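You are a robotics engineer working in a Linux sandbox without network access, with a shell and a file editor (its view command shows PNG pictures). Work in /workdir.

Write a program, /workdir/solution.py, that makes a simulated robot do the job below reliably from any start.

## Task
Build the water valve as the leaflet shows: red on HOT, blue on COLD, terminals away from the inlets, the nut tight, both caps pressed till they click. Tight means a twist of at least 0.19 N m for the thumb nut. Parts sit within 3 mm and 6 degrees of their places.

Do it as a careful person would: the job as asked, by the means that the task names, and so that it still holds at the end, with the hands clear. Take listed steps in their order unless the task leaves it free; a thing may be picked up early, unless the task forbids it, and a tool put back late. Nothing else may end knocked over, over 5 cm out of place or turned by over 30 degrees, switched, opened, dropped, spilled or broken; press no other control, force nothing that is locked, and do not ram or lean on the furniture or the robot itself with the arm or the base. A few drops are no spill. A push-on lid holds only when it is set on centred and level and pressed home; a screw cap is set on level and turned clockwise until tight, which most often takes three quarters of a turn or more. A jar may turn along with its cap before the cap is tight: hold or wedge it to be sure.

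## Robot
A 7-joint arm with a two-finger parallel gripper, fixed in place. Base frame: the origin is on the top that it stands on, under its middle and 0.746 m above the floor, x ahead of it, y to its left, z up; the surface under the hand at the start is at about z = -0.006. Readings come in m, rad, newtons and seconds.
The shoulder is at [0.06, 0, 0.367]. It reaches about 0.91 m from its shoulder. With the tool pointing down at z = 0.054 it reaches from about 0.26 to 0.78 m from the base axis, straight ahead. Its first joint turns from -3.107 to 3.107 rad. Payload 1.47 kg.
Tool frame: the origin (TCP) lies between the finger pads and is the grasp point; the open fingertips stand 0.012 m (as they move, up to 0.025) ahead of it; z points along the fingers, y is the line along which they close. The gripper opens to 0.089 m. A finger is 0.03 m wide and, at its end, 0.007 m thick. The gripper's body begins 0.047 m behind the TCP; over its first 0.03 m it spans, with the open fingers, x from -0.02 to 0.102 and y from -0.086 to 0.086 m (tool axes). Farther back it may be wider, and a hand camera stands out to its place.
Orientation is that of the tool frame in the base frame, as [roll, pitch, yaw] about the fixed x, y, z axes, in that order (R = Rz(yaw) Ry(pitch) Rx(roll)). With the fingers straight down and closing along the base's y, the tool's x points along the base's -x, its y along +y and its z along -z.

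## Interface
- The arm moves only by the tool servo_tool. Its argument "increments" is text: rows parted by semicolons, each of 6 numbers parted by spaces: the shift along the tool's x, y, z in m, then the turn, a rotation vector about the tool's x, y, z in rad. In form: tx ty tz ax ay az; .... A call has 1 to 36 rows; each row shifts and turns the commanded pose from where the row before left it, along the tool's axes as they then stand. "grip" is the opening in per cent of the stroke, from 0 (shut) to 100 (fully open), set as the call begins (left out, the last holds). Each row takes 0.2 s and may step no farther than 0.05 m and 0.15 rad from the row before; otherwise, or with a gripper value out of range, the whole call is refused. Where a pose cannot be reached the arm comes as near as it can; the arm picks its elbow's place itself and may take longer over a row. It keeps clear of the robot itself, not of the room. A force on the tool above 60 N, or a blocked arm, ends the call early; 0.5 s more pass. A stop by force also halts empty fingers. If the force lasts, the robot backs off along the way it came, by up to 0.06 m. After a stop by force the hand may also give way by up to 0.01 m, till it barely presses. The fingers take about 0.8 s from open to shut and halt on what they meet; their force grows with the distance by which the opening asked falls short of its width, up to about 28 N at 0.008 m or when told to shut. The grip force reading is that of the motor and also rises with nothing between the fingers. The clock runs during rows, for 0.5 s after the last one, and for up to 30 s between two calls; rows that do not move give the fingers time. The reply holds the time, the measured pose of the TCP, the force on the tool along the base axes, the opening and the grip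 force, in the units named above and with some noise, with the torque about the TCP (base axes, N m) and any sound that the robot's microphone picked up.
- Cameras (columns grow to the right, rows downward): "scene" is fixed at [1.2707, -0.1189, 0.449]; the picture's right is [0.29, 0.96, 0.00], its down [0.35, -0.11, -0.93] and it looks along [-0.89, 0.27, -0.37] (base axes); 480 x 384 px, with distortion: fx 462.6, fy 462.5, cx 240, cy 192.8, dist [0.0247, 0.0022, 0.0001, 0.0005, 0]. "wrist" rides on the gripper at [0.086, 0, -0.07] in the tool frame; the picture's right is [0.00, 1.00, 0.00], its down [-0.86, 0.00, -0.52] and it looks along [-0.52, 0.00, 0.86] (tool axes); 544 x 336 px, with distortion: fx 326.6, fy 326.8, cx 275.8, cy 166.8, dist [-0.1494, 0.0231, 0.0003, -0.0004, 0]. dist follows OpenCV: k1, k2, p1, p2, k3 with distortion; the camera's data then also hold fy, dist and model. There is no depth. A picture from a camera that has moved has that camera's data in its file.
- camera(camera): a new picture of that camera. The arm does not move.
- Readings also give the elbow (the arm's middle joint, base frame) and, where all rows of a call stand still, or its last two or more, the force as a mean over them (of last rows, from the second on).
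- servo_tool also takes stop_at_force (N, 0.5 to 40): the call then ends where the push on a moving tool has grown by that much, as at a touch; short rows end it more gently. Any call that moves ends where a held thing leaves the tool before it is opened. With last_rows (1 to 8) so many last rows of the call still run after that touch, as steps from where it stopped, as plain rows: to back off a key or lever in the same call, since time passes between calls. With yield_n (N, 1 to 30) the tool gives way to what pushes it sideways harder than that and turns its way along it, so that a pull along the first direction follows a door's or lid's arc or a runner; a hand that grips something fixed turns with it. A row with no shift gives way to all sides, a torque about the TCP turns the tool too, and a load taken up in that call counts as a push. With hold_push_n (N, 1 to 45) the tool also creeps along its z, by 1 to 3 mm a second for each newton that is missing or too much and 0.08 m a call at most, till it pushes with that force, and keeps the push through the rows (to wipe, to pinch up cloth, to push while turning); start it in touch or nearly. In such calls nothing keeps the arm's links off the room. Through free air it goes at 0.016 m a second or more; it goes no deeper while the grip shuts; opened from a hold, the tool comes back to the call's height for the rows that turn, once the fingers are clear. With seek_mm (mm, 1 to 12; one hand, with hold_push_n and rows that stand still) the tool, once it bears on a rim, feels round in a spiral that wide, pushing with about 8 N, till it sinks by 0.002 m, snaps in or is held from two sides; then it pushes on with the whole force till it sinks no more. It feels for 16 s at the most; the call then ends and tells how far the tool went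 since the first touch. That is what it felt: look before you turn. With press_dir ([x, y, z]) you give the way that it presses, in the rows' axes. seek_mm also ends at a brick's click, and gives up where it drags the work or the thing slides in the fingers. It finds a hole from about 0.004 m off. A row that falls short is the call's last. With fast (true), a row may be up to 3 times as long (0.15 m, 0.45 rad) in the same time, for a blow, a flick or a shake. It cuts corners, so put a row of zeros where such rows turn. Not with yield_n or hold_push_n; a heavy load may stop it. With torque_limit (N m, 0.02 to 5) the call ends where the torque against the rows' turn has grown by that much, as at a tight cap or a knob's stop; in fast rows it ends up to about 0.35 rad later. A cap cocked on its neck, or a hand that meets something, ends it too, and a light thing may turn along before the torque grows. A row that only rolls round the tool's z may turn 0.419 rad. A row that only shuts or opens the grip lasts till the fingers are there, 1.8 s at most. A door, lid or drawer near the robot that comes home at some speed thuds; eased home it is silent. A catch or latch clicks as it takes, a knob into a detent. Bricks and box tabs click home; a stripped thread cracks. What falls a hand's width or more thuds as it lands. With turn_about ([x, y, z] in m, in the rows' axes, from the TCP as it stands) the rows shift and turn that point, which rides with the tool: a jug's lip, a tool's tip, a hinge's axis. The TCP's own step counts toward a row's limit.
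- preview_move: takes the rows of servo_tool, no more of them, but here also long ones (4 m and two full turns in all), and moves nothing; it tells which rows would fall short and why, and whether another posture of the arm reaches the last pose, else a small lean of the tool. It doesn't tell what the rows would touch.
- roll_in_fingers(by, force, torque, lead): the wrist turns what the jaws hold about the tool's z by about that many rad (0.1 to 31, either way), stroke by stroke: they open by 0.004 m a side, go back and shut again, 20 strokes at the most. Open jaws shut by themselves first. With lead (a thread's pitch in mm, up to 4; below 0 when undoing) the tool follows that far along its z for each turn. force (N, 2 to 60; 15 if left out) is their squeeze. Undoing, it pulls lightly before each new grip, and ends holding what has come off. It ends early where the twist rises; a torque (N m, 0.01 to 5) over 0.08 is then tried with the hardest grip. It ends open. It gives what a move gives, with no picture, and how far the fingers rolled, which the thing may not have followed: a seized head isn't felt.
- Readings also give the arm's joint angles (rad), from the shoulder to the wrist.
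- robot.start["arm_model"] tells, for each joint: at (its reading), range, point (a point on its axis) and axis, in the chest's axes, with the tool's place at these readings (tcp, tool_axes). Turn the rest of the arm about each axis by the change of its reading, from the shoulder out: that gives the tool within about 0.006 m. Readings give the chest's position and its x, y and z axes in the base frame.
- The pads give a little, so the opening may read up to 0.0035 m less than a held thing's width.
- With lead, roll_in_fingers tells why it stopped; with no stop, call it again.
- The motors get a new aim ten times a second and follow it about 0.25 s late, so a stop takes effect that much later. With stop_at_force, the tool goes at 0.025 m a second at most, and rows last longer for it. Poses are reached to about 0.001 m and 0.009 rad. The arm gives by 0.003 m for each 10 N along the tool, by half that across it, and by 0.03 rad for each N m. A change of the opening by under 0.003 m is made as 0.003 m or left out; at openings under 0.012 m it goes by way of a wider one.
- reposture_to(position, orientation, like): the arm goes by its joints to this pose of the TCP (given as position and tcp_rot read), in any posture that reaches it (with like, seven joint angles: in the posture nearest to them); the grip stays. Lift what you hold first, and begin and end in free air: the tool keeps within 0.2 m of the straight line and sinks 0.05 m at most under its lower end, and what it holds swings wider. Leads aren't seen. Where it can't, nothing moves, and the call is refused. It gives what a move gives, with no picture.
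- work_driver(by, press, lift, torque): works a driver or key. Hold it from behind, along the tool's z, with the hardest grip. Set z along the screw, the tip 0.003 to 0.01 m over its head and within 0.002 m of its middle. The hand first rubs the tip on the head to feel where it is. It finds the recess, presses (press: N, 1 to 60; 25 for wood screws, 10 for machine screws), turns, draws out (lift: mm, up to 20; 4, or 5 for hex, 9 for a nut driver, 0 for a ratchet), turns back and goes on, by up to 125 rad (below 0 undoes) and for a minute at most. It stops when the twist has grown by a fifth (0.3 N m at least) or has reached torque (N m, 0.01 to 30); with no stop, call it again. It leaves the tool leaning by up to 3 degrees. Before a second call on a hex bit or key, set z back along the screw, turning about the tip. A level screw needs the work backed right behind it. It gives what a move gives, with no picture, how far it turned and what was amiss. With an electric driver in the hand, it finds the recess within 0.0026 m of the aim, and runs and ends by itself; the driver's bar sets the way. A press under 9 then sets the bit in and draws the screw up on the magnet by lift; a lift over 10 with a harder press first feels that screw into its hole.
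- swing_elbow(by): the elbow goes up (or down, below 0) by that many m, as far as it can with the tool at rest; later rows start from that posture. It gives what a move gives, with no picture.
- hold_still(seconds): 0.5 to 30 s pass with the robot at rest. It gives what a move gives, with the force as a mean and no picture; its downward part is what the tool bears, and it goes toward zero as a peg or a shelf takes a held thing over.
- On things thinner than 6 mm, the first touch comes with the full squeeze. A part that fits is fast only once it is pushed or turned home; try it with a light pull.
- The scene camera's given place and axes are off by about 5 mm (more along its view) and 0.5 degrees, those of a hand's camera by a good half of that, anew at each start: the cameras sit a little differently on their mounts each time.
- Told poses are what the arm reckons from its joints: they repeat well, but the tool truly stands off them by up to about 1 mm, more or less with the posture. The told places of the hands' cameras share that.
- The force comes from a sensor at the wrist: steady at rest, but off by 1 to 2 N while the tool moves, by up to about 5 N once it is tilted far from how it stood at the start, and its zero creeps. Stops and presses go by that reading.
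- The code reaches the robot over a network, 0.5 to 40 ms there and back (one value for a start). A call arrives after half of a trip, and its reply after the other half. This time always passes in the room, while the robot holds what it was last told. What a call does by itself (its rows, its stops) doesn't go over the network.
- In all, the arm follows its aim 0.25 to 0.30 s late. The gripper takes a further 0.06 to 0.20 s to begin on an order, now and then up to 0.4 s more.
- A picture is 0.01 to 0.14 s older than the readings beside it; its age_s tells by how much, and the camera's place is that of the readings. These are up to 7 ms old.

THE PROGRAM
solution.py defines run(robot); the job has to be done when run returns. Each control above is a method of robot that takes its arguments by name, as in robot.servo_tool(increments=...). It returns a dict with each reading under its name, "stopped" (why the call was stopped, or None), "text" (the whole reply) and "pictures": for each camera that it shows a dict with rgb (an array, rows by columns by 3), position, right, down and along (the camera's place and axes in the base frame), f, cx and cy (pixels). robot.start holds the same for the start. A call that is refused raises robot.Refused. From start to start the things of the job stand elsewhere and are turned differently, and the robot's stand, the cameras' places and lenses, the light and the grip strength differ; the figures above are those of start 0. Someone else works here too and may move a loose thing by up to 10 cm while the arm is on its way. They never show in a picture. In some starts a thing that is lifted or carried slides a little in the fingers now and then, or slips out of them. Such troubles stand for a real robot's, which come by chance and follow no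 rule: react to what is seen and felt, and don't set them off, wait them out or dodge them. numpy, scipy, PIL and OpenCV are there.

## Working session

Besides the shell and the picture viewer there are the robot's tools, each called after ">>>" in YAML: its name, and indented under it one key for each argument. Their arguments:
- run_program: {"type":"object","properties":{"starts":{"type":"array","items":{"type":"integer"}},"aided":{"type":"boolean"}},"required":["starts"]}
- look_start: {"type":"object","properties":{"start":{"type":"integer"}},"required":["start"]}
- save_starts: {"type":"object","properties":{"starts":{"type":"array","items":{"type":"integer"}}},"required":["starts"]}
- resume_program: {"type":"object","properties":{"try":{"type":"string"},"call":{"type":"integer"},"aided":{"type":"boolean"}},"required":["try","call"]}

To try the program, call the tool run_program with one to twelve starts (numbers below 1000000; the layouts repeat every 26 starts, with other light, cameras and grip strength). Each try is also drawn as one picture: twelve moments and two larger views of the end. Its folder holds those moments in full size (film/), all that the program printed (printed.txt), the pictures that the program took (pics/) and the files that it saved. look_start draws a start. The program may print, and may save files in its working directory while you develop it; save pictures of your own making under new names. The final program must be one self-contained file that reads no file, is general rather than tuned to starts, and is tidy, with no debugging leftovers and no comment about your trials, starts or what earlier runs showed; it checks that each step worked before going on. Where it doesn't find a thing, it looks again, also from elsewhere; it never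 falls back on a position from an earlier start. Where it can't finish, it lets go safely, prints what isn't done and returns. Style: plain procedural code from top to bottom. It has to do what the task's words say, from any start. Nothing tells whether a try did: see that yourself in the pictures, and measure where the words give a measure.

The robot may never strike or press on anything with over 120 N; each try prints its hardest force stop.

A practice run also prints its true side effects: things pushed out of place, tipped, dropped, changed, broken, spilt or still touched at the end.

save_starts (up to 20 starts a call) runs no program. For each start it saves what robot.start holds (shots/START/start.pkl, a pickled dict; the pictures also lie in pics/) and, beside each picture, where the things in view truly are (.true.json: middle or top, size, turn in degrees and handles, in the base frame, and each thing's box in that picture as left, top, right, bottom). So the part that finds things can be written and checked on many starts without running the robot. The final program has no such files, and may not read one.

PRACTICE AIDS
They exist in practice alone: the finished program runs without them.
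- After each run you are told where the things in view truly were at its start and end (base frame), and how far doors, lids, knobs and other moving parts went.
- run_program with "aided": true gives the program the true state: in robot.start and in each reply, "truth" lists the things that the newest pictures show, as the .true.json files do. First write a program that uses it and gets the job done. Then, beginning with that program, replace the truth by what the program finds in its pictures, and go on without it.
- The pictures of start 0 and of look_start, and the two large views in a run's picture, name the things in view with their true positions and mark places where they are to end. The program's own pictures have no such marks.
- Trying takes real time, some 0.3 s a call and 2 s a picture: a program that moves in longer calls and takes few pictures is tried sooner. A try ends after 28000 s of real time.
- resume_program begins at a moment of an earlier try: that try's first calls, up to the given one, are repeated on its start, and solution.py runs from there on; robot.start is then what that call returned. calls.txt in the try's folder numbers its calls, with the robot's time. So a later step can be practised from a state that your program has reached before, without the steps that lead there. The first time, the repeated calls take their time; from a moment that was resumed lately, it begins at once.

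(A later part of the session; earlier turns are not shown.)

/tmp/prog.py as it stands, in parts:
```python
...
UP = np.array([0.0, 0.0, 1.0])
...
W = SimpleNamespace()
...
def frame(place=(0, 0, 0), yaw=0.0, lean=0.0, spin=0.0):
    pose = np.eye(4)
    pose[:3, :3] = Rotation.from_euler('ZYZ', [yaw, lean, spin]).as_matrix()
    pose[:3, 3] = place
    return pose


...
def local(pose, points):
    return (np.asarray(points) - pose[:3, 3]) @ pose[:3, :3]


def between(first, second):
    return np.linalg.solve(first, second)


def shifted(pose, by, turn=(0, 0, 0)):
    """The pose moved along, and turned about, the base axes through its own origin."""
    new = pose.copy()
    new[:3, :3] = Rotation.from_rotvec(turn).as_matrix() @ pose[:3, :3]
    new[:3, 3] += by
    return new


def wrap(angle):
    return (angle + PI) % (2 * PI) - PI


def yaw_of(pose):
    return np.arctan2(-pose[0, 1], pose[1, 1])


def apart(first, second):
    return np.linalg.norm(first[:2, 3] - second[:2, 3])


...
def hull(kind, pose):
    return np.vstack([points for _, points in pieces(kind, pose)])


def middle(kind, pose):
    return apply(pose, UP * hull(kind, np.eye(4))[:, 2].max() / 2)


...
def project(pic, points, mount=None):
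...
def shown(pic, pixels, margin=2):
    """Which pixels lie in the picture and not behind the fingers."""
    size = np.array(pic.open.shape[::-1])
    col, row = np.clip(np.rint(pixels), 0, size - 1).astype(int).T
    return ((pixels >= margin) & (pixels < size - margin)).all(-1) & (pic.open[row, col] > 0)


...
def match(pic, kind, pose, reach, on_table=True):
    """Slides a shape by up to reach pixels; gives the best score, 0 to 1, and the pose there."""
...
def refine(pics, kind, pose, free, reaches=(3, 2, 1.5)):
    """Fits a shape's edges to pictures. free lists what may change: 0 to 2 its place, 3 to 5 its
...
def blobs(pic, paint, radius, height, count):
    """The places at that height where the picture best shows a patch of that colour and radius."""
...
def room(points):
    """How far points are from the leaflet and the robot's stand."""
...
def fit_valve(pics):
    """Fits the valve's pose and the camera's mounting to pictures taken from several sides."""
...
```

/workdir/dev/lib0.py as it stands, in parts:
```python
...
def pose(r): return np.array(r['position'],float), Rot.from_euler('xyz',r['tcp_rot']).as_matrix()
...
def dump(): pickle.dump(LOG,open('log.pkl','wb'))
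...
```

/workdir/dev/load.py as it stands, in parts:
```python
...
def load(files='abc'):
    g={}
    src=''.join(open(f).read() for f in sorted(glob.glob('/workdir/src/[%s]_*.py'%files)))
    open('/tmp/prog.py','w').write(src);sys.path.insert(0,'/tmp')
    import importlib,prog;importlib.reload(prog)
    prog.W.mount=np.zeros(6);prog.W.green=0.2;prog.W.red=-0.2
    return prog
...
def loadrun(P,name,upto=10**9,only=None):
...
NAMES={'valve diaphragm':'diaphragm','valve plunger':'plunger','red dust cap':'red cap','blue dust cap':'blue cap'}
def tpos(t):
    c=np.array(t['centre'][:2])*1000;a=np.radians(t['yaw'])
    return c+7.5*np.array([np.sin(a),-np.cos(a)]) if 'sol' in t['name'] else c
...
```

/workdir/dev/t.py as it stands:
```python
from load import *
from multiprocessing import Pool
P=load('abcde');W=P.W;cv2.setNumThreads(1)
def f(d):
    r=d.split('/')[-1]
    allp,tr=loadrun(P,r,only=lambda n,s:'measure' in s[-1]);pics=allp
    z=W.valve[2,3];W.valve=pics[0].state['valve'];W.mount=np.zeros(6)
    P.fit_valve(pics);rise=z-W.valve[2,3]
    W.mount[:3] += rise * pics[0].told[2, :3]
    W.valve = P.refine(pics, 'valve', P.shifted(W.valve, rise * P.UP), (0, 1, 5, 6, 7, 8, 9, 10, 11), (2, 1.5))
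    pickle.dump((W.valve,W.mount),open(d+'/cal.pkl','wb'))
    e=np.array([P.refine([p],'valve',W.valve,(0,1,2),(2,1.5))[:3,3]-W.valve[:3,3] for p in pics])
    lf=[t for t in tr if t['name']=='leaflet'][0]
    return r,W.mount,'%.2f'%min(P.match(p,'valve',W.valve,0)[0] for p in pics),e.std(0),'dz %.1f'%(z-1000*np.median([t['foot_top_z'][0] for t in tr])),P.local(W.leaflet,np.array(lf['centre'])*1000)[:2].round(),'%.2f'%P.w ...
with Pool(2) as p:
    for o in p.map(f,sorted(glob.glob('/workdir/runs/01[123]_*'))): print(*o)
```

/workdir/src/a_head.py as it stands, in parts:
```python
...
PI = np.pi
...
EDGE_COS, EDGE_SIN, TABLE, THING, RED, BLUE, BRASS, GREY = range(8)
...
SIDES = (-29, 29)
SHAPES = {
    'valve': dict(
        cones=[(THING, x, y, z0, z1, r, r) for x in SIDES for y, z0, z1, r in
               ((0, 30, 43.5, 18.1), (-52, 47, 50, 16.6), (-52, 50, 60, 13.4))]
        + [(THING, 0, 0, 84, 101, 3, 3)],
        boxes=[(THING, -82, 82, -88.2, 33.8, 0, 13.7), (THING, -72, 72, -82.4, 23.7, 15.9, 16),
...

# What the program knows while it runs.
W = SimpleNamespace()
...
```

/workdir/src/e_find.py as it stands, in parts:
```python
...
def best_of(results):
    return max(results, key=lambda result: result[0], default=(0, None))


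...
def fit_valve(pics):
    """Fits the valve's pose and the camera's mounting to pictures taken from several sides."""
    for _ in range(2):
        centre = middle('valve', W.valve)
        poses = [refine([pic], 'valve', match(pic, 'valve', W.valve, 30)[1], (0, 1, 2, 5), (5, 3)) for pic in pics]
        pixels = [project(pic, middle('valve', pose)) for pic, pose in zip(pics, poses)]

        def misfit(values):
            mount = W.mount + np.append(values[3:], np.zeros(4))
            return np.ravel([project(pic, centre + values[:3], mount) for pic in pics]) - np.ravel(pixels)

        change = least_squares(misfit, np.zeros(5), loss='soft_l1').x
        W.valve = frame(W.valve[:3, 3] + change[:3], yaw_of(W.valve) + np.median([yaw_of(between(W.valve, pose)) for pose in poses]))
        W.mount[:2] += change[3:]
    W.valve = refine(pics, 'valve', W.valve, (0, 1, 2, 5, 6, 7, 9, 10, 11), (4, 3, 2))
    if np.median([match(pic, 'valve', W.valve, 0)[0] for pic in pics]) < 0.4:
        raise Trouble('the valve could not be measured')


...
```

```bash
cd /workdir/dev; python3 - <<'E'
s=open('t.py').read()
s=s.replace("    P.fit_valve(pics);rise","""    v0=W.valve.copy()
    try: P.fit_valve(pics)
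    except Exception as e:
        m=W.mount;W.mount=np.zeros(6);l=[P.match(p,'valve',v0,30) for p in pics];return r,'FAIL',m,v0[:3,3],P.yaw_of(v0),W.valve[:3,3],P.yaw_of(W.valve),np.array([[a,*b[:2,3]] for a,b in l]).T
    rise""")
open('t.py','w').write(s)
E
OMP_NUM_THREADS=1 python3 t.py
```

```text
011_start18 [ 2.45  3.96 -2.39  2.7   1.05  0.59] 0.54 [0.09 0.06 0.21] dz 0.2 [-18.  93.] -0.00
011_start19 [ 0.54  0.63 -1.39 -0.2   3.14 -5.13] 0.52 [0.1 0.1 0.3] dz 0.3 [-4. 89.] 0.00
011_start24 FAIL [  5.04 -37.79   0.     3.95  -7.     8.65] [527.26 266.89  -6.  ] 0.09782502692663755 [ 523.24  269.12 -110.93] 0.08096347379546115 [[  0.47   0.71   0.58   0.69   0.57   0.7    0.71   0.61   0.48]
 [524.4  525.73 526.28 526.   525.36 523.78 523.36 521.6  523.23]
 [260.49 261.86 262.92 264.48 265.47 265.83 264.81 263.88 261.97]]
011_start25 [ 1.26  0.67  3.36 -5.27  3.37 -8.35] 0.43 [0.12 0.16 0.16] dz 0.1 [-1. 89.] -0.00
012_start104 [-0.33  0.82 -4.36 -1.61 -0.28  3.98] 0.44 [0.09 0.13 0.22] dz 0.2 [ 0. 96.] -0.01
012_start105 FAIL [  7.53 -54.36   0.   -10.85  -3.7    2.34] [485.53 169.87  -6.  ] -0.04988899777508844 [ 487.43  170.08 -132.82] -0.05378534260492553 [[  0.52   0.68   0.46   0.67   0.54   0.71   0.67   0.61   0.52]
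 [489.58 490.11 488.88 487.72 485.28 483.5  483.43 484.44 486.63]
 [161.3  162.47 165.83 167.36 166.95 165.97 164.09 161.53 160.56]]
012_start106 [-1.27 -0.06 -1.59 -1.88  3.27 -2.38] 0.43 [0.09 0.07 0.14] dz -0.3 [-1. 97.] -0.02
012_start107 [-1.3   1.24  3.38 -3.31  2.61 -0.44] 0.63 [0.12 0.14 0.19] dz -0.2 [ 1. 91.] -0.00
012_start108 [-1.9   0.78  1.52  1.18  5.62 -2.  ] 0.54 [0.09 0.14 0.31] dz 1.0 [-2. 92.] -0.01
012_start109 FAIL [  1.77  24.88   0.   -10.37  -9.23  24.03] [ 552.28 -144.81   -6.  ] -3.03321841079606 [ 546.11 -132.66   57.31] -3.0484281234672688 [[   0.42    0.42    0.45    0.58    0.46    0.54    0.38    0.5     0.39]
 [ 543.85  540.28  547.45  548.64  549.43  549.57  544.94  541.54  544.57]
 [-141.49 -145.1  -145.6  -145.77 -141.48 -140.31 -137.22 -134.83 -135.31]]
012_start110 [-0.6  -2.09  1.4  -2.57  1.42  2.45] 0.49 [0.12 0.08 0.29] dz 0.5 [ 2. 92.] -0.01
012_start111 [-0.4   2.69 -1.5  -1.6   0.8   9.94] 0.52 [0.1  0.13 0.34] dz -0.5 [-3. 93.] -0.02
012_start112 FAIL [ 2.2  22.47  0.    3.6  -7.41 11.28] [456.43 217.92  -6.  ] -2.3473664705641313 [454.78 213.2   55.27] -2.3645948516382522 [[  0.45   0.52   0.5    0.64   0.48   0.59   0.57   0.66   0.51]
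 [458.74 458.67 456.69 456.28 454.94 453.96 454.88 454.77 457.42]
 [212.27 212.17 213.62 213.79 211.33 211.67 209.37 208.21 209.07]]
012_start113 FAIL [-1.01 20.36  0.   -5.53 -4.66  6.79] [450.65 -20.32  -6.  ] -0.7046780152639228 [449.01 -21.36  55.37] -0.7069916031872637 [[  0.49   0.67   0.55   0.66   0.45   0.6    0.42   0.49   0.44]
 [453.16 450.94 450.   448.49 449.14 450.27 450.87 452.72 453.35]
 [-15.64 -14.64 -15.09 -17.13 -18.44 -19.6  -19.74 -18.69 -17.23]]
012_start114 [ 0.39  5.28  1.15 -4.4   2.22 -4.09] 0.45 [0.09 0.08 0.15] dz 0.3 [-3. 89.] 0.01
013_start115 [-0.1   1.86 -0.34 -2.79  4.68 -1.19] 0.55 [0.07 0.1  0.27] dz 0.2 [-2. 91.] 0.00
013_start116 [ 1.6   0.39  4.41  0.52  3.54 -2.38] 0.45 [0.05 0.1  0.15] dz 0.0 [-2. 81.] -0.01
013_start117 [ 0.74 -0.06 -1.7  -3.77  2.84 -5.84] 0.54 [0.12 0.07 0.35] dz -0.1 [ 1. 94.] -0.00
013_start118 FAIL [ -0.57   9.26   0.    -5.4    4.71 -14.54] [544.36 268.71  -6.  ] -0.011537628561804285 [543.34 273.42  20.89] 0.004893388049421226 [[  0.43   0.52   0.46   0.52   0.42   0.54   0.44   0.46   0.38]
 [542.34 546.87 542.46 546.78 546.58 545.08 544.65 543.81 547.79]
 [274.2  273.85 275.2  272.64 273.2  273.19 273.17 272.22 274.34]]
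013_start119 [1.27 0.27 1.19 3.32 3.79 7.98] 0.49 [0.06 0.1  0.26] dz 0.5 [ 4. 90.] -0.02
013_start120 [ 2.32  2.14 -1.45 -0.2  -1.45  7.06] 0.49 [0.12 0.13 0.36] dz 0.2 [-1. 93.] 0.01
013_start121 FAIL [-0.45 24.52  0.   -9.97 -0.81 -3.  ] [ 478.46 -155.3    -6.  ] 3.036286046089495 [ 479.01 -148.31   65.21] 3.036157803241284 [[   0.46    0.56    0.54    0.56    0.46    0.54    0.46    0.54    0.46]
 [ 479.15  476.57  476.7   476.77  475.3   477.94  477.16  480.75  480.62]
 [-150.01 -151.27 -152.74 -153.3  -153.39 -153.64 -153.55 -152.02 -150.73]]
013_start124 [-0.24  4.28  1.4  -4.9   1.62 -3.23] 0.33 [0.13 0.13 0.34] dz -0.1 [-7. 93.] 0.00
013_start125 [ 1.5   0.71  1.56  3.65  2.91 -4.57] 0.54 [0.12 0.13 0.3 ] dz 0.1 [ 3. 91.] -0.01
013_start126 [ 2.45 -2.19 -4.23  5.47  2.82  4.85] 0.49 [0.11 0.14 0.2 ] dz -0.4 [ 5. 93.] 0.01
013_start127 FAIL [ 1.42 23.83  0.    1.33 -3.5  12.03] [518.15 288.09  -6.  ] 0.010353946005320427 [517.01 275.34  54.58] -0.0024641125612345012 [[  0.51   0.68   0.52   0.68   0.54   0.63   0.58   0.54   0.45]
 [517.48 518.58 518.83 518.01 518.2  516.24 516.28 515.98 516.42]
 [282.03 283.16 283.49 286.38 285.68 286.15 285.66 283.52 283.21]]
```

```bash
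cd /workdir/src; python3 - <<'E'
s=open('e_find.py').read()
a=s.index("        centre = middle('valve', W.valve)");b=s.index("        W.mount[:2] += change[3:]")
s=s[:a]+'''        poses = [refine([pic], 'valve', match(pic, 'valve', W.valve, 30)[1], (0, 1, 2, 5), (7, 5, 3)) for pic in pics]
        effect = np.vstack([np.hstack([np.eye(3), -pic.told[:3, :2]]) for pic in pics])
        offsets = np.ravel([pose[:3, 3] - W.valve[:3, 3] for pose in poses])
        change = least_squares(lambda values: effect @ values - offsets, np.zeros(5), loss='soft_l1').x
        turn = np.median([yaw_of(between(W.valve, pose)) for pose in poses])
        W.valve = shifted(W.valve, change[:3], turn * UP)
'''+s[b:]
open('e_find.py','w').write(s)
E
cd ../dev; OMP_NUM_THREADS=1 python3 t.py | cut -c5-100 | grep "FAIL\|24\|105\|109\|112\|113\|118\|121\|127"
```

```text
start24 [-0.09  1.21 -1.61 -4.38  5.63  1.61] 0.50 [0.2  0.1  0.31] dz 0.3 [-6. 87.] 0.00
start105 [ 2.46 -1.23  3.11  0.17  5.87 -2.48] 0.57 [0.13 0.11 0.22] dz -0.2 [ 2. 84.] -0.01
start109 [ 2.17  4.91  5.14 -2.43 -5.89  0.86] 0.52 [0.17 0.1  0.3 ] dz -0.3 [ 9. 85.] -0.00
start112 [ -0.73  -2.64   2.42  -6.19  14.02 -13.95] 0.53 [0.17 0.22 0.3 ] dz 1.1 [ 6. 96.] 0.01
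start113 [ 0.05  1.15 -2.05  1.94 -6.49  6.87] 0.48 [0.14 0.11 0.32] dz -0.2 [ 1. 93.] -0.01
start118 [ 0.06  0.14 -8.83 -4.85 -0.73  9.54] 0.45 [0.11 0.17 0.23] dz -0.0 [ 6. 94.] -0.01
start121 [-3.48 -0.64  3.87 -2.93  7.71 -5.1 ] 0.61 [0.18 0.12 0.26] dz 0.3 [ 6. 88.] 0.01
start124 [-0.25  4.29  1.4  -4.86  1.63 -3.18] 0.33 [0.13 0.12 0.34] dz -0.1 [-7. 93.] 0.00
start127 [-1.34  2.18 -1.03  2.97 10.99 -3.84] 0.46 [0.14 0.11 0.19] dz -0.4 [ 4. 88.] -0.02
```

```bash
cd /workdir/src; python3 - <<'E'
s=open('a_head.py').read()
s=s.replace('''# What the program knows''','''# patch: colour, radius and height of what shows best from above. width and zone: how thick the
# part is where it is held, and between which heights. tip: height of the fingertips on it. entry
# and seat: height of its foot over the table where it meets the valve, and where it is home.
# leans: how far its axis is from upright when it lies on another face.
PARTS = {kind: SimpleNamespace(patch=patch, width=width, zone=zone, tip=tip, entry=entry, seat=seat, leans=leans)
         for kinds, patch, width, zone, tip, entry, seat, leans in (
    (['diaphragm'], (THING, 12, 6), 13.2, (3, 17), 8.5, 43.5, 36, (1.94, PI)),
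    (['plunger'], (GREY, 4, 31), 8, (1, 30), 16.5, 53, 39, (PI / 2,)),
    (['guide tube'], (GREY, 15, 14), 13.2, (19, 51), 32, 71, 39, (1.78,)),
    (['red solenoid'], (RED, 18, 16), 32, (0, 26), 12, 94, 57.7, (PI / 2,)),
    (['blue solenoid'], (BLUE, 18, 16), 32, (0, 26), 12, 94, 57.7, (PI / 2,)),
    (['yoke plate'], (BRASS, 24, 12), 26, (0, 3), -5, 101, 83.7, ()),
    (['thumb nut'], (BRASS, 13, 13), 24.8, (7, 17), 6, 101, 86.7, (0.91, PI / 2, PI)),
    (['inlet screen'], (GREY, 11, 12), 18.8, (2, 19), 11, 60, 50, (PI / 2, PI)),
    (['red cap'], (RED, 18, 14), 32, (0, 25), 8, 72, 50, (PI / 2, PI)),
    (['blue cap'], (BLUE, 18, 14), 32, (0, 25), 8, 72, 50, (PI / 2, PI))) for kind in kinds}

# The leaflet's steps: the part and its place on the valve.
STEPS = ([(kind, x, 0) for kind in ('diaphragm', 'plunger', 'guide tube') for x in SIDES]
         + [('red solenoid', -29, 0), ('blue solenoid', 29, 0), ('yoke plate', 0, 0), ('thumb nut', 0, 0),
            ('inlet screen', -29, -52), ('inlet screen', 29, -52), ('red cap', -29, -52), ('blue cap', 29, -52)])

# What the program knows''')
open('a_head.py','w').write(s)
s=open('e_find.py').read()
s+='''def is_round(kind):
    return 'boxes' not in SHAPES[kind]


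def upright(pose):
    return pose[2, 2] > 0.9


def resting_poses(kind, fallen):
    """The ways in which a part can rest on the table, with its middle over the origin."""
    poses = []
    for lean in PARTS[kind].leans if fallen else (0,):
        yaws = [0] if is_round(kind) and lean in (0, PI) else np.arange(24) * PI / (24 if kind == 'yoke plate' else 12)
        spins = (0,) if is_round(kind) or not lean else (-0.35, PI / 2, PI + 0.35)
        for pose in (frame(yaw=yaw, lean=lean, spin=spin) for yaw in yaws for spin in spins):
            poses.append(shifted(pose, (*-middle(kind, pose)[:2], W.table - hull(kind, pose)[:, 2].min())))
    if kind == 'yoke plate':
        poses = [frame((0, 0, W.table + (0 if fallen else 12)), yaw) for yaw in np.arange(24) * PI / 24]
    return poses


def settle(pics, kind, pose):
    """A part's pose fitted along the table."""
    return refine(pics, kind, pose, (0, 1) if is_round(kind) and abs(pose[2, 2]) > 0.99 else (0, 1, 5))


def on_worktop(place):
    x, y, _ = local(W.valve, place)
    return (abs(x) < 600 and -450 < y < 320 and not (abs(x) < 80 and -86 < y < 32)
            and room(np.array([*place[:2], W.table])) > -25)


def search(pics, kind, fallen=False):
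    """Where the pictures show such a part on the table: scores and poses, the best first."""
    paint, radius, height = PARTS[kind].patch
    poses, found = resting_poses(kind, fallen), []
    for pic in pics:
        places, size = blobs(pic, paint, radius, W.table + (min(height, radius) if fallen else height), 8)
        for place in filter(on_worktop, places):
            if any(score > 0.45 and np.linalg.norm((middle(kind, pose) - place)[:2]) < 15 for score, pose in found):
                continue
            score, pose = best_of(match(pic, kind, shifted(pose, (*place[:2], 0)), int(min(size + 4, 30))) for pose in poses)
            views = [view for view in pics if shown(view, project(view, hull(kind, pose))).all()]
            if score > 0.3 and views:
                pose = settle([pic], kind, pose)
                scores = sorted(match(view, kind, pose, 2)[0] for view in views)
                found.append((np.mean(scores[len(scores) // 3:]), pose))
    found.sort(key=lambda result: -result[0])
    return [(score, pose) for i, (score, pose) in enumerate(found) if all(apart(pose, other) > 12 for _, other in found[:i])]


'''
open('e_find.py','w').write(s)
E
cd ../dev; cat > ts.py <<'E'
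from load import *
from multiprocessing import Pool
P=load('abcde');W=P.W;cv2.setNumThreads(1)
def f(d):
    r=d.split('/')[-1]
    pics,tr=loadrun(P,r);W.valve,W.mount=pickle.load(open(d+'/cal.pkl','rb'));W.table=W.valve[2,3]
    out={};t0=time.time()
    for kind in P.PARTS:
        res=P.search(pics,kind);row=[]
        for sc,pose in res:
            t=min((t for t in tr if t['name']!='plate rest'),key=lambda t:np.linalg.norm(tpos(t)-pose[:2,3]));e=np.linalg.norm(tpos(t)-pose[:2,3])
            dy=P.wrap(np.radians(t['yaw'])-P.yaw_of(pose))
            if 'yoke' in kind: dy=P.wrap(2*dy)/2
            row.append((float(sc),NAMES.get(t['name'],t['name']) if e<50 else '?',e,dy,pose))
        out[kind]=row
    return r,out,time.time()-t0
if __name__=='__main__':
    with Pool(2) as p: R=p.map(f,sorted(glob.glob('/workdir/runs/01[123]_*')))
    pickle.dump(R,open('/tmp/R.pkl','wb'));print('time',np.mean([t for _,_,t in R]))
    for kind in P.PARTS:
        n=sum(k==kind for k,_,_ in P.STEPS);good=[];bad=[];miss=[];err=[]
        for r,o,_ in R:
            g=[x for x in o[kind] if x[1]==kind and x[2]<5];good+=[(round(x[0],2),r[9:]) for x in g];err+=[(x[2],0 if P.is_round(kind) else abs(x[3])) for x in g]
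            bad+=[(round(x[0],2),r[9:],x[1]) for x in o[kind] if not(x[1]==kind and x[2]<5)]
            if len(g)<n: miss.append(r)
        print(kind,'miss',miss,'med',np.median([g[0] for g in good]),'low',sorted(good)[:3],'maxerr',np.max(err,0),'\n    bad',sorted(bad)[::-1][:5])
E
OMP_NUM_THREADS=1 python3 ts.py
```

```text
time 25.208923614942112
diaphragm miss [] med 0.76 low [(0.63, '111'), (0.69, '116'), (0.7, '104')] maxerr [4.92 0.  ] 
    bad [(0.55, '108', 'thumb nut'), (0.53, '18', 'thumb nut'), (0.53, '111', 'thumb nut'), (0.5, '125', 'thumb nut'), (0.5, '119', 'thumb nut')]
plunger miss ['012_start108'] med 0.66 low [(0.46, '112'), (0.47, '107'), (0.47, '120')] maxerr [4.9 0. ] 
    bad [(0.55, '19', 'inlet screen'), (0.53, '121', '?'), (0.53, '110', 'inlet screen'), (0.53, '106', 'inlet screen'), (0.51, '24', '?')]
guide tube miss [] med 0.76 low [(0.7, '105'), (0.71, '107'), (0.71, '107')] maxerr [4.2 0. ] 
    bad [(0.58, '18', 'thumb nut'), (0.51, '114', 'blue solenoid'), (0.49, '113', 'blue cap'), (0.47, '113', 'yoke plate'), (0.46, '24', 'blue solenoid')]
red solenoid miss [] med 0.705 low [(0.5, '114'), (0.59, '124'), (0.59, '24')] maxerr [4.18 2.45] 
    bad [(0.69, '18', 'red cap'), (0.68, '24', 'red cap'), (0.68, '127', 'red cap'), (0.68, '107', 'red cap'), (0.66, '19', 'red cap')]
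blue solenoid miss [] med 0.63 low [(0.46, '114'), (0.47, '113'), (0.53, '124')] maxerr [4.24 2.37] 
    bad [(0.69, '107', 'blue cap'), (0.67, '109', 'blue cap'), (0.64, '24', 'blue cap'), (0.63, '25', 'blue cap'), (0.62, '112', 'blue cap')]
yoke plate miss [] med 0.73 low [(0.42, '116'), (0.44, '121'), (0.56, '109')] maxerr [3.65 0.02] 
    bad [(0.58, '125', '?'), (0.55, '105', '?'), (0.54, '121', '?'), (0.53, '19', '?'), (0.53, '120', 'plunger holder')]
thumb nut miss [] med 0.81 low [(0.69, '106'), (0.71, '107'), (0.74, '124')] maxerr [3.87 0.  ] 
    bad [(0.65, '119', 'diaphragm'), (0.65, '116', 'diaphragm'), (0.62, '125', 'diaphragm'), (0.62, '115', 'diaphragm'), (0.62, '111', 'diaphragm')]
inlet screen miss ['012_start104', '012_start107', '012_start112', '012_start114', '013_start124'] med 0.65 low [(0.54, '116'), (0.55, '25'), (0.56, '114')] maxerr [4.34 0.  ] 
    bad [(0.64, '107', 'inlet screen'), (0.58, '104', 'thumb nut'), (0.57, '113', 'guide tube'), (0.57, '106', 'thumb nut'), (0.55, '124', 'diaphragm')]
red cap miss [] med 0.9 low [(0.84, '124'), (0.85, '119'), (0.87, '106')] maxerr [3.48 0.  ] 
    bad [(0.73, '121', 'red solenoid'), (0.69, '25', 'red solenoid'), (0.67, '111', 'red solenoid'), (0.66, '109', 'red solenoid'), (0.65, '106', 'red solenoid')]
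blue cap miss [] med 0.84 low [(0.58, '116'), (0.67, '125'), (0.73, '105')] maxerr [3.35 0.  ] 
    bad [(0.68, '19', 'blue solenoid'), (0.67, '104', 'blue solenoid'), (0.65, '117', 'blue solenoid'), (0.61, '125', 'blue solenoid'), (0.6, '121', 'blue solenoid')]
```

```bash
cd /workdir; ls; ls src dev; wc -l src/*; cat src/a_head.py src/b_geo.py
```

```text
dev
pics
runs
shots
solution.py
src
start0
dev:
build.py
calls.py
crops.py
e1.py
e2.py
e3.py
e4.py
e5.py
e6.py
fitdev.py
fp.py
fv.py
geo.py
lib0.py
load.py
mont.py
sv.py
t.py
tail.py
ts.py
v0.pkl

src:
a_head.py
b_geo.py
c_see.py
d_move.py
e_find.py
z_run.py
   84 src/a_head.py
  126 src/b_geo.py
  182 src/c_see.py
  166 src/d_move.py
  146 src/e_find.py
    9 src/z_run.py
  713 total
"""Builds the water inlet valve. Lengths are in mm, angles in rad, poses are 4 x 4 matrices."""
from types import SimpleNamespace

import cv2
import numpy as np
from numpy.lib.stride_tricks import sliding_window_view
from scipy.optimize import least_squares
from scipy.spatial.transform import Rotation

PI = np.pi
UP = np.array([0.0, 0.0, 1.0])
SHOULDER = np.array([60.0, 0.0, 367.0])
STAND = (-135, 138, -122, 232, -50, 102)
CRUISE = 175

# Layers of a picture: two for the direction of edges, then one for each class of colour.
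EDGE_COS, EDGE_SIN, TABLE, THING, RED, BLUE, BRASS, GREY = range(8)
BORDER = 64

# Shapes stand on z = 0. A cone is (colour, x, y, z0, z1, r0, r1), a box is
# (colour, x0, x1, y0, y1, z0, z1), a hole is (x, y, z0, z1, r). A plain is a circle (z, r) that
# shows no edge; a pipe is a box that only hides things. The valve's x runs from HOT to COLD and
# its y from the inlets to the outlet.
SIDES = (-29, 29)
SHAPES = {
    'valve': dict(
        cones=[(THING, x, y, z0, z1, r, r) for x in SIDES for y, z0, z1, r in
               ((0, 30, 43.5, 18.1), (-52, 47, 50, 16.6), (-52, 50, 60, 13.4))]
        + [(THING, 0, 0, 84, 101, 3, 3)],
        boxes=[(THING, -82, 82, -88.2, 33.8, 0, 13.7), (THING, -72, 72, -82.4, 23.7, 15.9, 16),
               (RED, -49, -9, -81.2, -70.4, 16, 16.1), (BLUE, 9, 49, -81.2, -70.4, 16, 16.1)],
        holes=[(x, y, z0, z1, r) for x in SIDES for y, z0, z1, r in
               ((0, 36, 43.5, 12.7), (-52, 50, 60, 10), (-52, 49.9, 50, 5.9))],
        pipes=[(-5, 5, -5, 5, 16, 84), (-7, 7, 0, 44, 20, 34), (-42, -16, -64, 13, 16, 33),
               (16, 42, -64, 13, 16, 33), (-40, -18, -63, -41, 16, 47), (18, 40, -63, -41, 16, 47)]),
    'diaphragm': dict(cones=[(GREY, 0, 0, 0, 3, 12, 12), (BRASS, 0, 0, 3, 17, 6.6, 6.6)],
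                      holes=[(0, 0, 3, 17, 4.6)]),
    'plunger': dict(cones=[(None, 0, 0, 0, 30.3, 4, 4), (GREY, 0, 0, 30.3, 32, 4, 2.8)]),
    'guide tube': dict(cones=[(GREY, 0, 0, 0, 4.5, 12, 12), (GREY, 0, 0, 4.5, 7.7, 16, 16),
                              (GREY, 0, 0, 7.7, 18.7, 9.7, 9.7), (GREY, 0, 0, 18.7, 51, 6.6, 6.6),
                              (GREY, 0, 0, 51, 55, 6.6, 4.6)]),
    'yoke plate': dict(boxes=[(BRASS, -44, 44, -13, 13, 0, 3)],
                       holes=[(-29, 0, 0, 3, 7), (0, 0, 0, 3, 3.3), (29, 0, 0, 3, 7)]),
    'thumb nut': dict(cones=[(BRASS, 0, 0, 0, 7, 7, 7), (BRASS, 0, 0, 7, 17, 12.4, 12.4)],
                      holes=[(0, 0, 0, 17, 3.1)]),
    'inlet screen': dict(cones=[(GREY, 0, 0, 0, 19, 9.4, 9.4)], pipes=[(-5, 5, -5, 5, 19, 22)]),
}
for word, colour in (('red', RED), ('blue', BLUE)):
    SHAPES[word + ' cap'] = dict(cones=[(colour, 0, 0, 0, 25.6, 16, 16)], holes=[(0, 0, 0, 23, 13.7)],
                                 plains=[(25.6, 6.9)])
    SHAPES[word + ' solenoid'] = dict(
        cones=[(colour, 0, 0, 0, 26, 16, 16)], holes=[(0, 0, 0, 26, 6.9)],
        boxes=[(colour, -9, 9, 12, 22.2, 5, 21.3)] + [(None, x - 0.4, x + 0.4, 22, 31, 10, 16.4) for x in (-5.1, 5.1)])

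# patch: colour, radius and height of what shows best from above. width and zone: how thick the
# part is where it is held, and between which heights. tip: height of the fingertips on it. entry
# and seat: height of its foot over the table where it meets the valve, and where it is home.
# leans: how far its axis is from upright when it lies on another face.
PARTS = {kind: SimpleNamespace(patch=patch, width=width, zone=zone, tip=tip, entry=entry, seat=seat, leans=leans)
         for kinds, patch, width, zone, tip, entry, seat, leans in (
    (['diaphragm'], (THING, 12, 6), 13.2, (3, 17), 8.5, 43.5, 36, (1.94, PI)),
    (['plunger'], (GREY, 4, 31), 8, (1, 30), 16.5, 53, 39, (PI / 2,)),
    (['guide tube'], (GREY, 15, 14), 13.2, (19, 51), 32, 71, 39, (1.78,)),
    (['red solenoid'], (RED, 18, 16), 32, (0, 26), 12, 94, 57.7, (PI / 2,)),
    (['blue solenoid'], (BLUE, 18, 16), 32, (0, 26), 12, 94, 57.7, (PI / 2,)),
    (['yoke plate'], (BRASS, 24, 12), 26, (0, 3), -5, 101, 83.7, ()),
    (['thumb nut'], (BRASS, 13, 13), 24.8, (7, 17), 6, 101, 86.7, (0.91, PI / 2, PI)),
    (['inlet screen'], (GREY, 11, 12), 18.8, (2, 19), 11, 60, 50, (PI / 2, PI)),
    (['red cap'], (RED, 18, 14), 32, (0, 25), 8, 72, 50, (PI / 2, PI)),
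    (['blue cap'], (BLUE, 18, 14), 32, (0, 25), 8, 72, 50, (PI / 2, PI))) for kind in kinds}

# The leaflet's steps: the part and its place on the valve.
STEPS = ([(kind, x, 0) for kind in ('diaphragm', 'plunger', 'guide tube') for x in SIDES]
         + [('red solenoid', -29, 0), ('blue solenoid', 29, 0), ('yoke plate', 0, 0), ('thumb nut', 0, 0),
            ('inlet screen', -29, -52), ('inlet screen', 29, -52), ('red cap', -29, -52), ('blue cap', 29, -52)])

# What the program knows while it runs.
W = SimpleNamespace()


class Trouble(Exception):
    """A step can't be done."""


# ---------------------------------------------------------------- geometry

def frame(place=(0, 0, 0), yaw=0.0, lean=0.0, spin=0.0):
    pose = np.eye(4)
    pose[:3, :3] = Rotation.from_euler('ZYZ', [yaw, lean, spin]).as_matrix()
    pose[:3, 3] = place
    return pose


def apply(pose, points):
    return np.asarray(points) @ pose[:3, :3].T + pose[:3, 3]


def local(pose, points):
    return (np.asarray(points) - pose[:3, 3]) @ pose[:3, :3]


def between(first, second):
    return np.linalg.solve(first, second)


def shifted(pose, by, turn=(0, 0, 0)):
    """The pose moved along, and turned about, the base axes through its own origin."""
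    new = pose.copy()
    new[:3, :3] = Rotation.from_rotvec(turn).as_matrix() @ pose[:3, :3]
    new[:3, 3] += by
    return new


def wrap(angle):
    return (angle + PI) % (2 * PI) - PI


def yaw_of(pose):
    return np.arctan2(-pose[0, 1], pose[1, 1])


def apart(first, second):
    return np.linalg.norm(first[:2, 3] - second[:2, 3])


def grid(*axes):
    return np.stack(np.meshgrid(*axes, indexing='ij'), -1).reshape(-1, len(axes)).astype(float)


def circle(x, y, z, radius, count):
    angle = np.arange(count) * 2 * PI / count
    cos, sin = np.cos(angle), np.sin(angle)
    return np.stack([x + radius * cos, y + radius * sin, z + 0 * cos, -sin, cos, 0 * cos], 1)


def segment(start, end, pitch):
    way = np.subtract(end, start)
    length = np.linalg.norm(way)
    count = int(length / pitch + 0.3)
    return np.hstack([start + np.outer(np.arange(count) + 0.5, way) / max(count, 1), np.tile(way / length, (count, 1))])


def box_gap(limits, points):
    gaps = [np.maximum(limits[2 * i] - points[..., i], points[..., i] - limits[2 * i + 1]) for i in range(3)]
    return np.maximum(np.maximum(gaps[0], gaps[1]), gaps[2])


def gap(kind, points):
    """Rough distance of points, given in a shape's frame, from that shape; negative inside."""
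    shape = SHAPES[kind]
    px, py, pz = points[..., 0], points[..., 1], points[..., 2]
    least = np.full(px.shape, 1e3, px.dtype)
    for _, x, y, z0, z1, r0, r1 in shape.get('cones', ()):
        side = np.sqrt((px - x) ** 2 + (py - y) ** 2) - r0 - (r1 - r0) * np.clip((pz - z0) / (z1 - z0), 0, 1)
        least = np.minimum(least, np.maximum(side, np.maximum(z0 - pz, pz - z1)))
    for limits in shape.get('boxes', []) + shape.get('pipes', []):
        least = np.minimum(least, box_gap(limits[-6:], points))
    for x, y, z0, z1, radius in shape.get('holes', ()):
        inside = ((px - x) ** 2 + (py - y) ** 2 < radius ** 2) & (pz >= z0) & (pz <= z1)
        least = np.where(inside, np.maximum(least, 0), least)
    return least


def outline(kind, pose, eye, pitch):
    """Points on the edges that the eye sees, in the shape's frame, with their directions and weights."""
    shape = SHAPES[kind]
    eye = local(pose, eye)
    rings, lines = set(), []
    for _, x, y, z0, z1, r0, r1 in shape.get('cones', ()):
        rings |= {(x, y, z0, r0), (x, y, z1, r1)}
        off = np.hypot(eye[0] - x, eye[1] - y)
        at_eye = r0 + (r1 - r0) * (eye[2] - z0) / (z1 - z0)
        for side in (-1, 1) if abs(at_eye) < off else ():
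            angle = np.arctan2(eye[1] - y, eye[0] - x) + side * np.arccos(at_eye / off)
            out = np.array([np.cos(angle), np.sin(angle), 0])
            lines.append(segment((x, y, z0) + r0 * out, (x, y, z1) + r1 * out, pitch * np.linalg.norm(eye) / off))
    for x, y, z0, z1, radius in shape.get('holes', ()):
        rings |= {(x, y, z0, radius), (x, y, z1, radius)}
    for _, x0, x1, y0, y1, z0, z1 in shape.get('boxes', ()):
        corners = grid((x0, x1), (y0, y1), (z0, z1))
        lines += [segment(corners[i], corners[i | bit], pitch) for i in range(8) for bit in (1, 2, 4) if not i & bit]
    lines += [circle(*ring, int(2 * PI * max(ring[3], 5) / pitch) + 4) for ring in sorted(rings)]
    count = sum(map(len, lines))
    lines += [circle(0, 0, z, radius, int(2 * PI * radius / pitch)) for z, radius in shape.get('plains', ())]
    edges = np.vstack(lines)
    weight = np.where(np.arange(len(edges)) < count, 1.0, -2.0)
    toward = eye - edges[:, :3]
    toward /= np.linalg.norm(toward, axis=1, keepdims=True)
    steps = np.cumsum(np.linspace(0.6, 4, 36))[:, None]
    seen = gap(kind, (edges[:, None, :3] + toward[:, None] * steps).astype(np.float32)).min(1) > -0.15
    return edges[seen, :3], edges[seen, 3:], weight[seen]


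def pieces(kind, pose):
    """The colour and the hull points of each convex piece of a shape, from the lowest up."""
    shape = SHAPES[kind]
    found = [(paint, np.vstack([circle(x, y, z0, r0, 16), circle(x, y, z1, r1, 16)])[:, :3])
             for paint, x, y, z0, z1, r0, r1 in shape.get('cones', ())]
    found += [(box[0], grid(box[1:3], box[3:5], box[5:7])) for box in shape.get('boxes', ())]
    return sorted(((paint, apply(pose, points)) for paint, points in found), key=lambda piece: piece[1][:, 2].max())


def hull(kind, pose):
    return np.vstack([points for _, points in pieces(kind, pose)])


def middle(kind, pose):
    return apply(pose, UP * hull(kind, np.eye(4))[:, 2].max() / 2)
```

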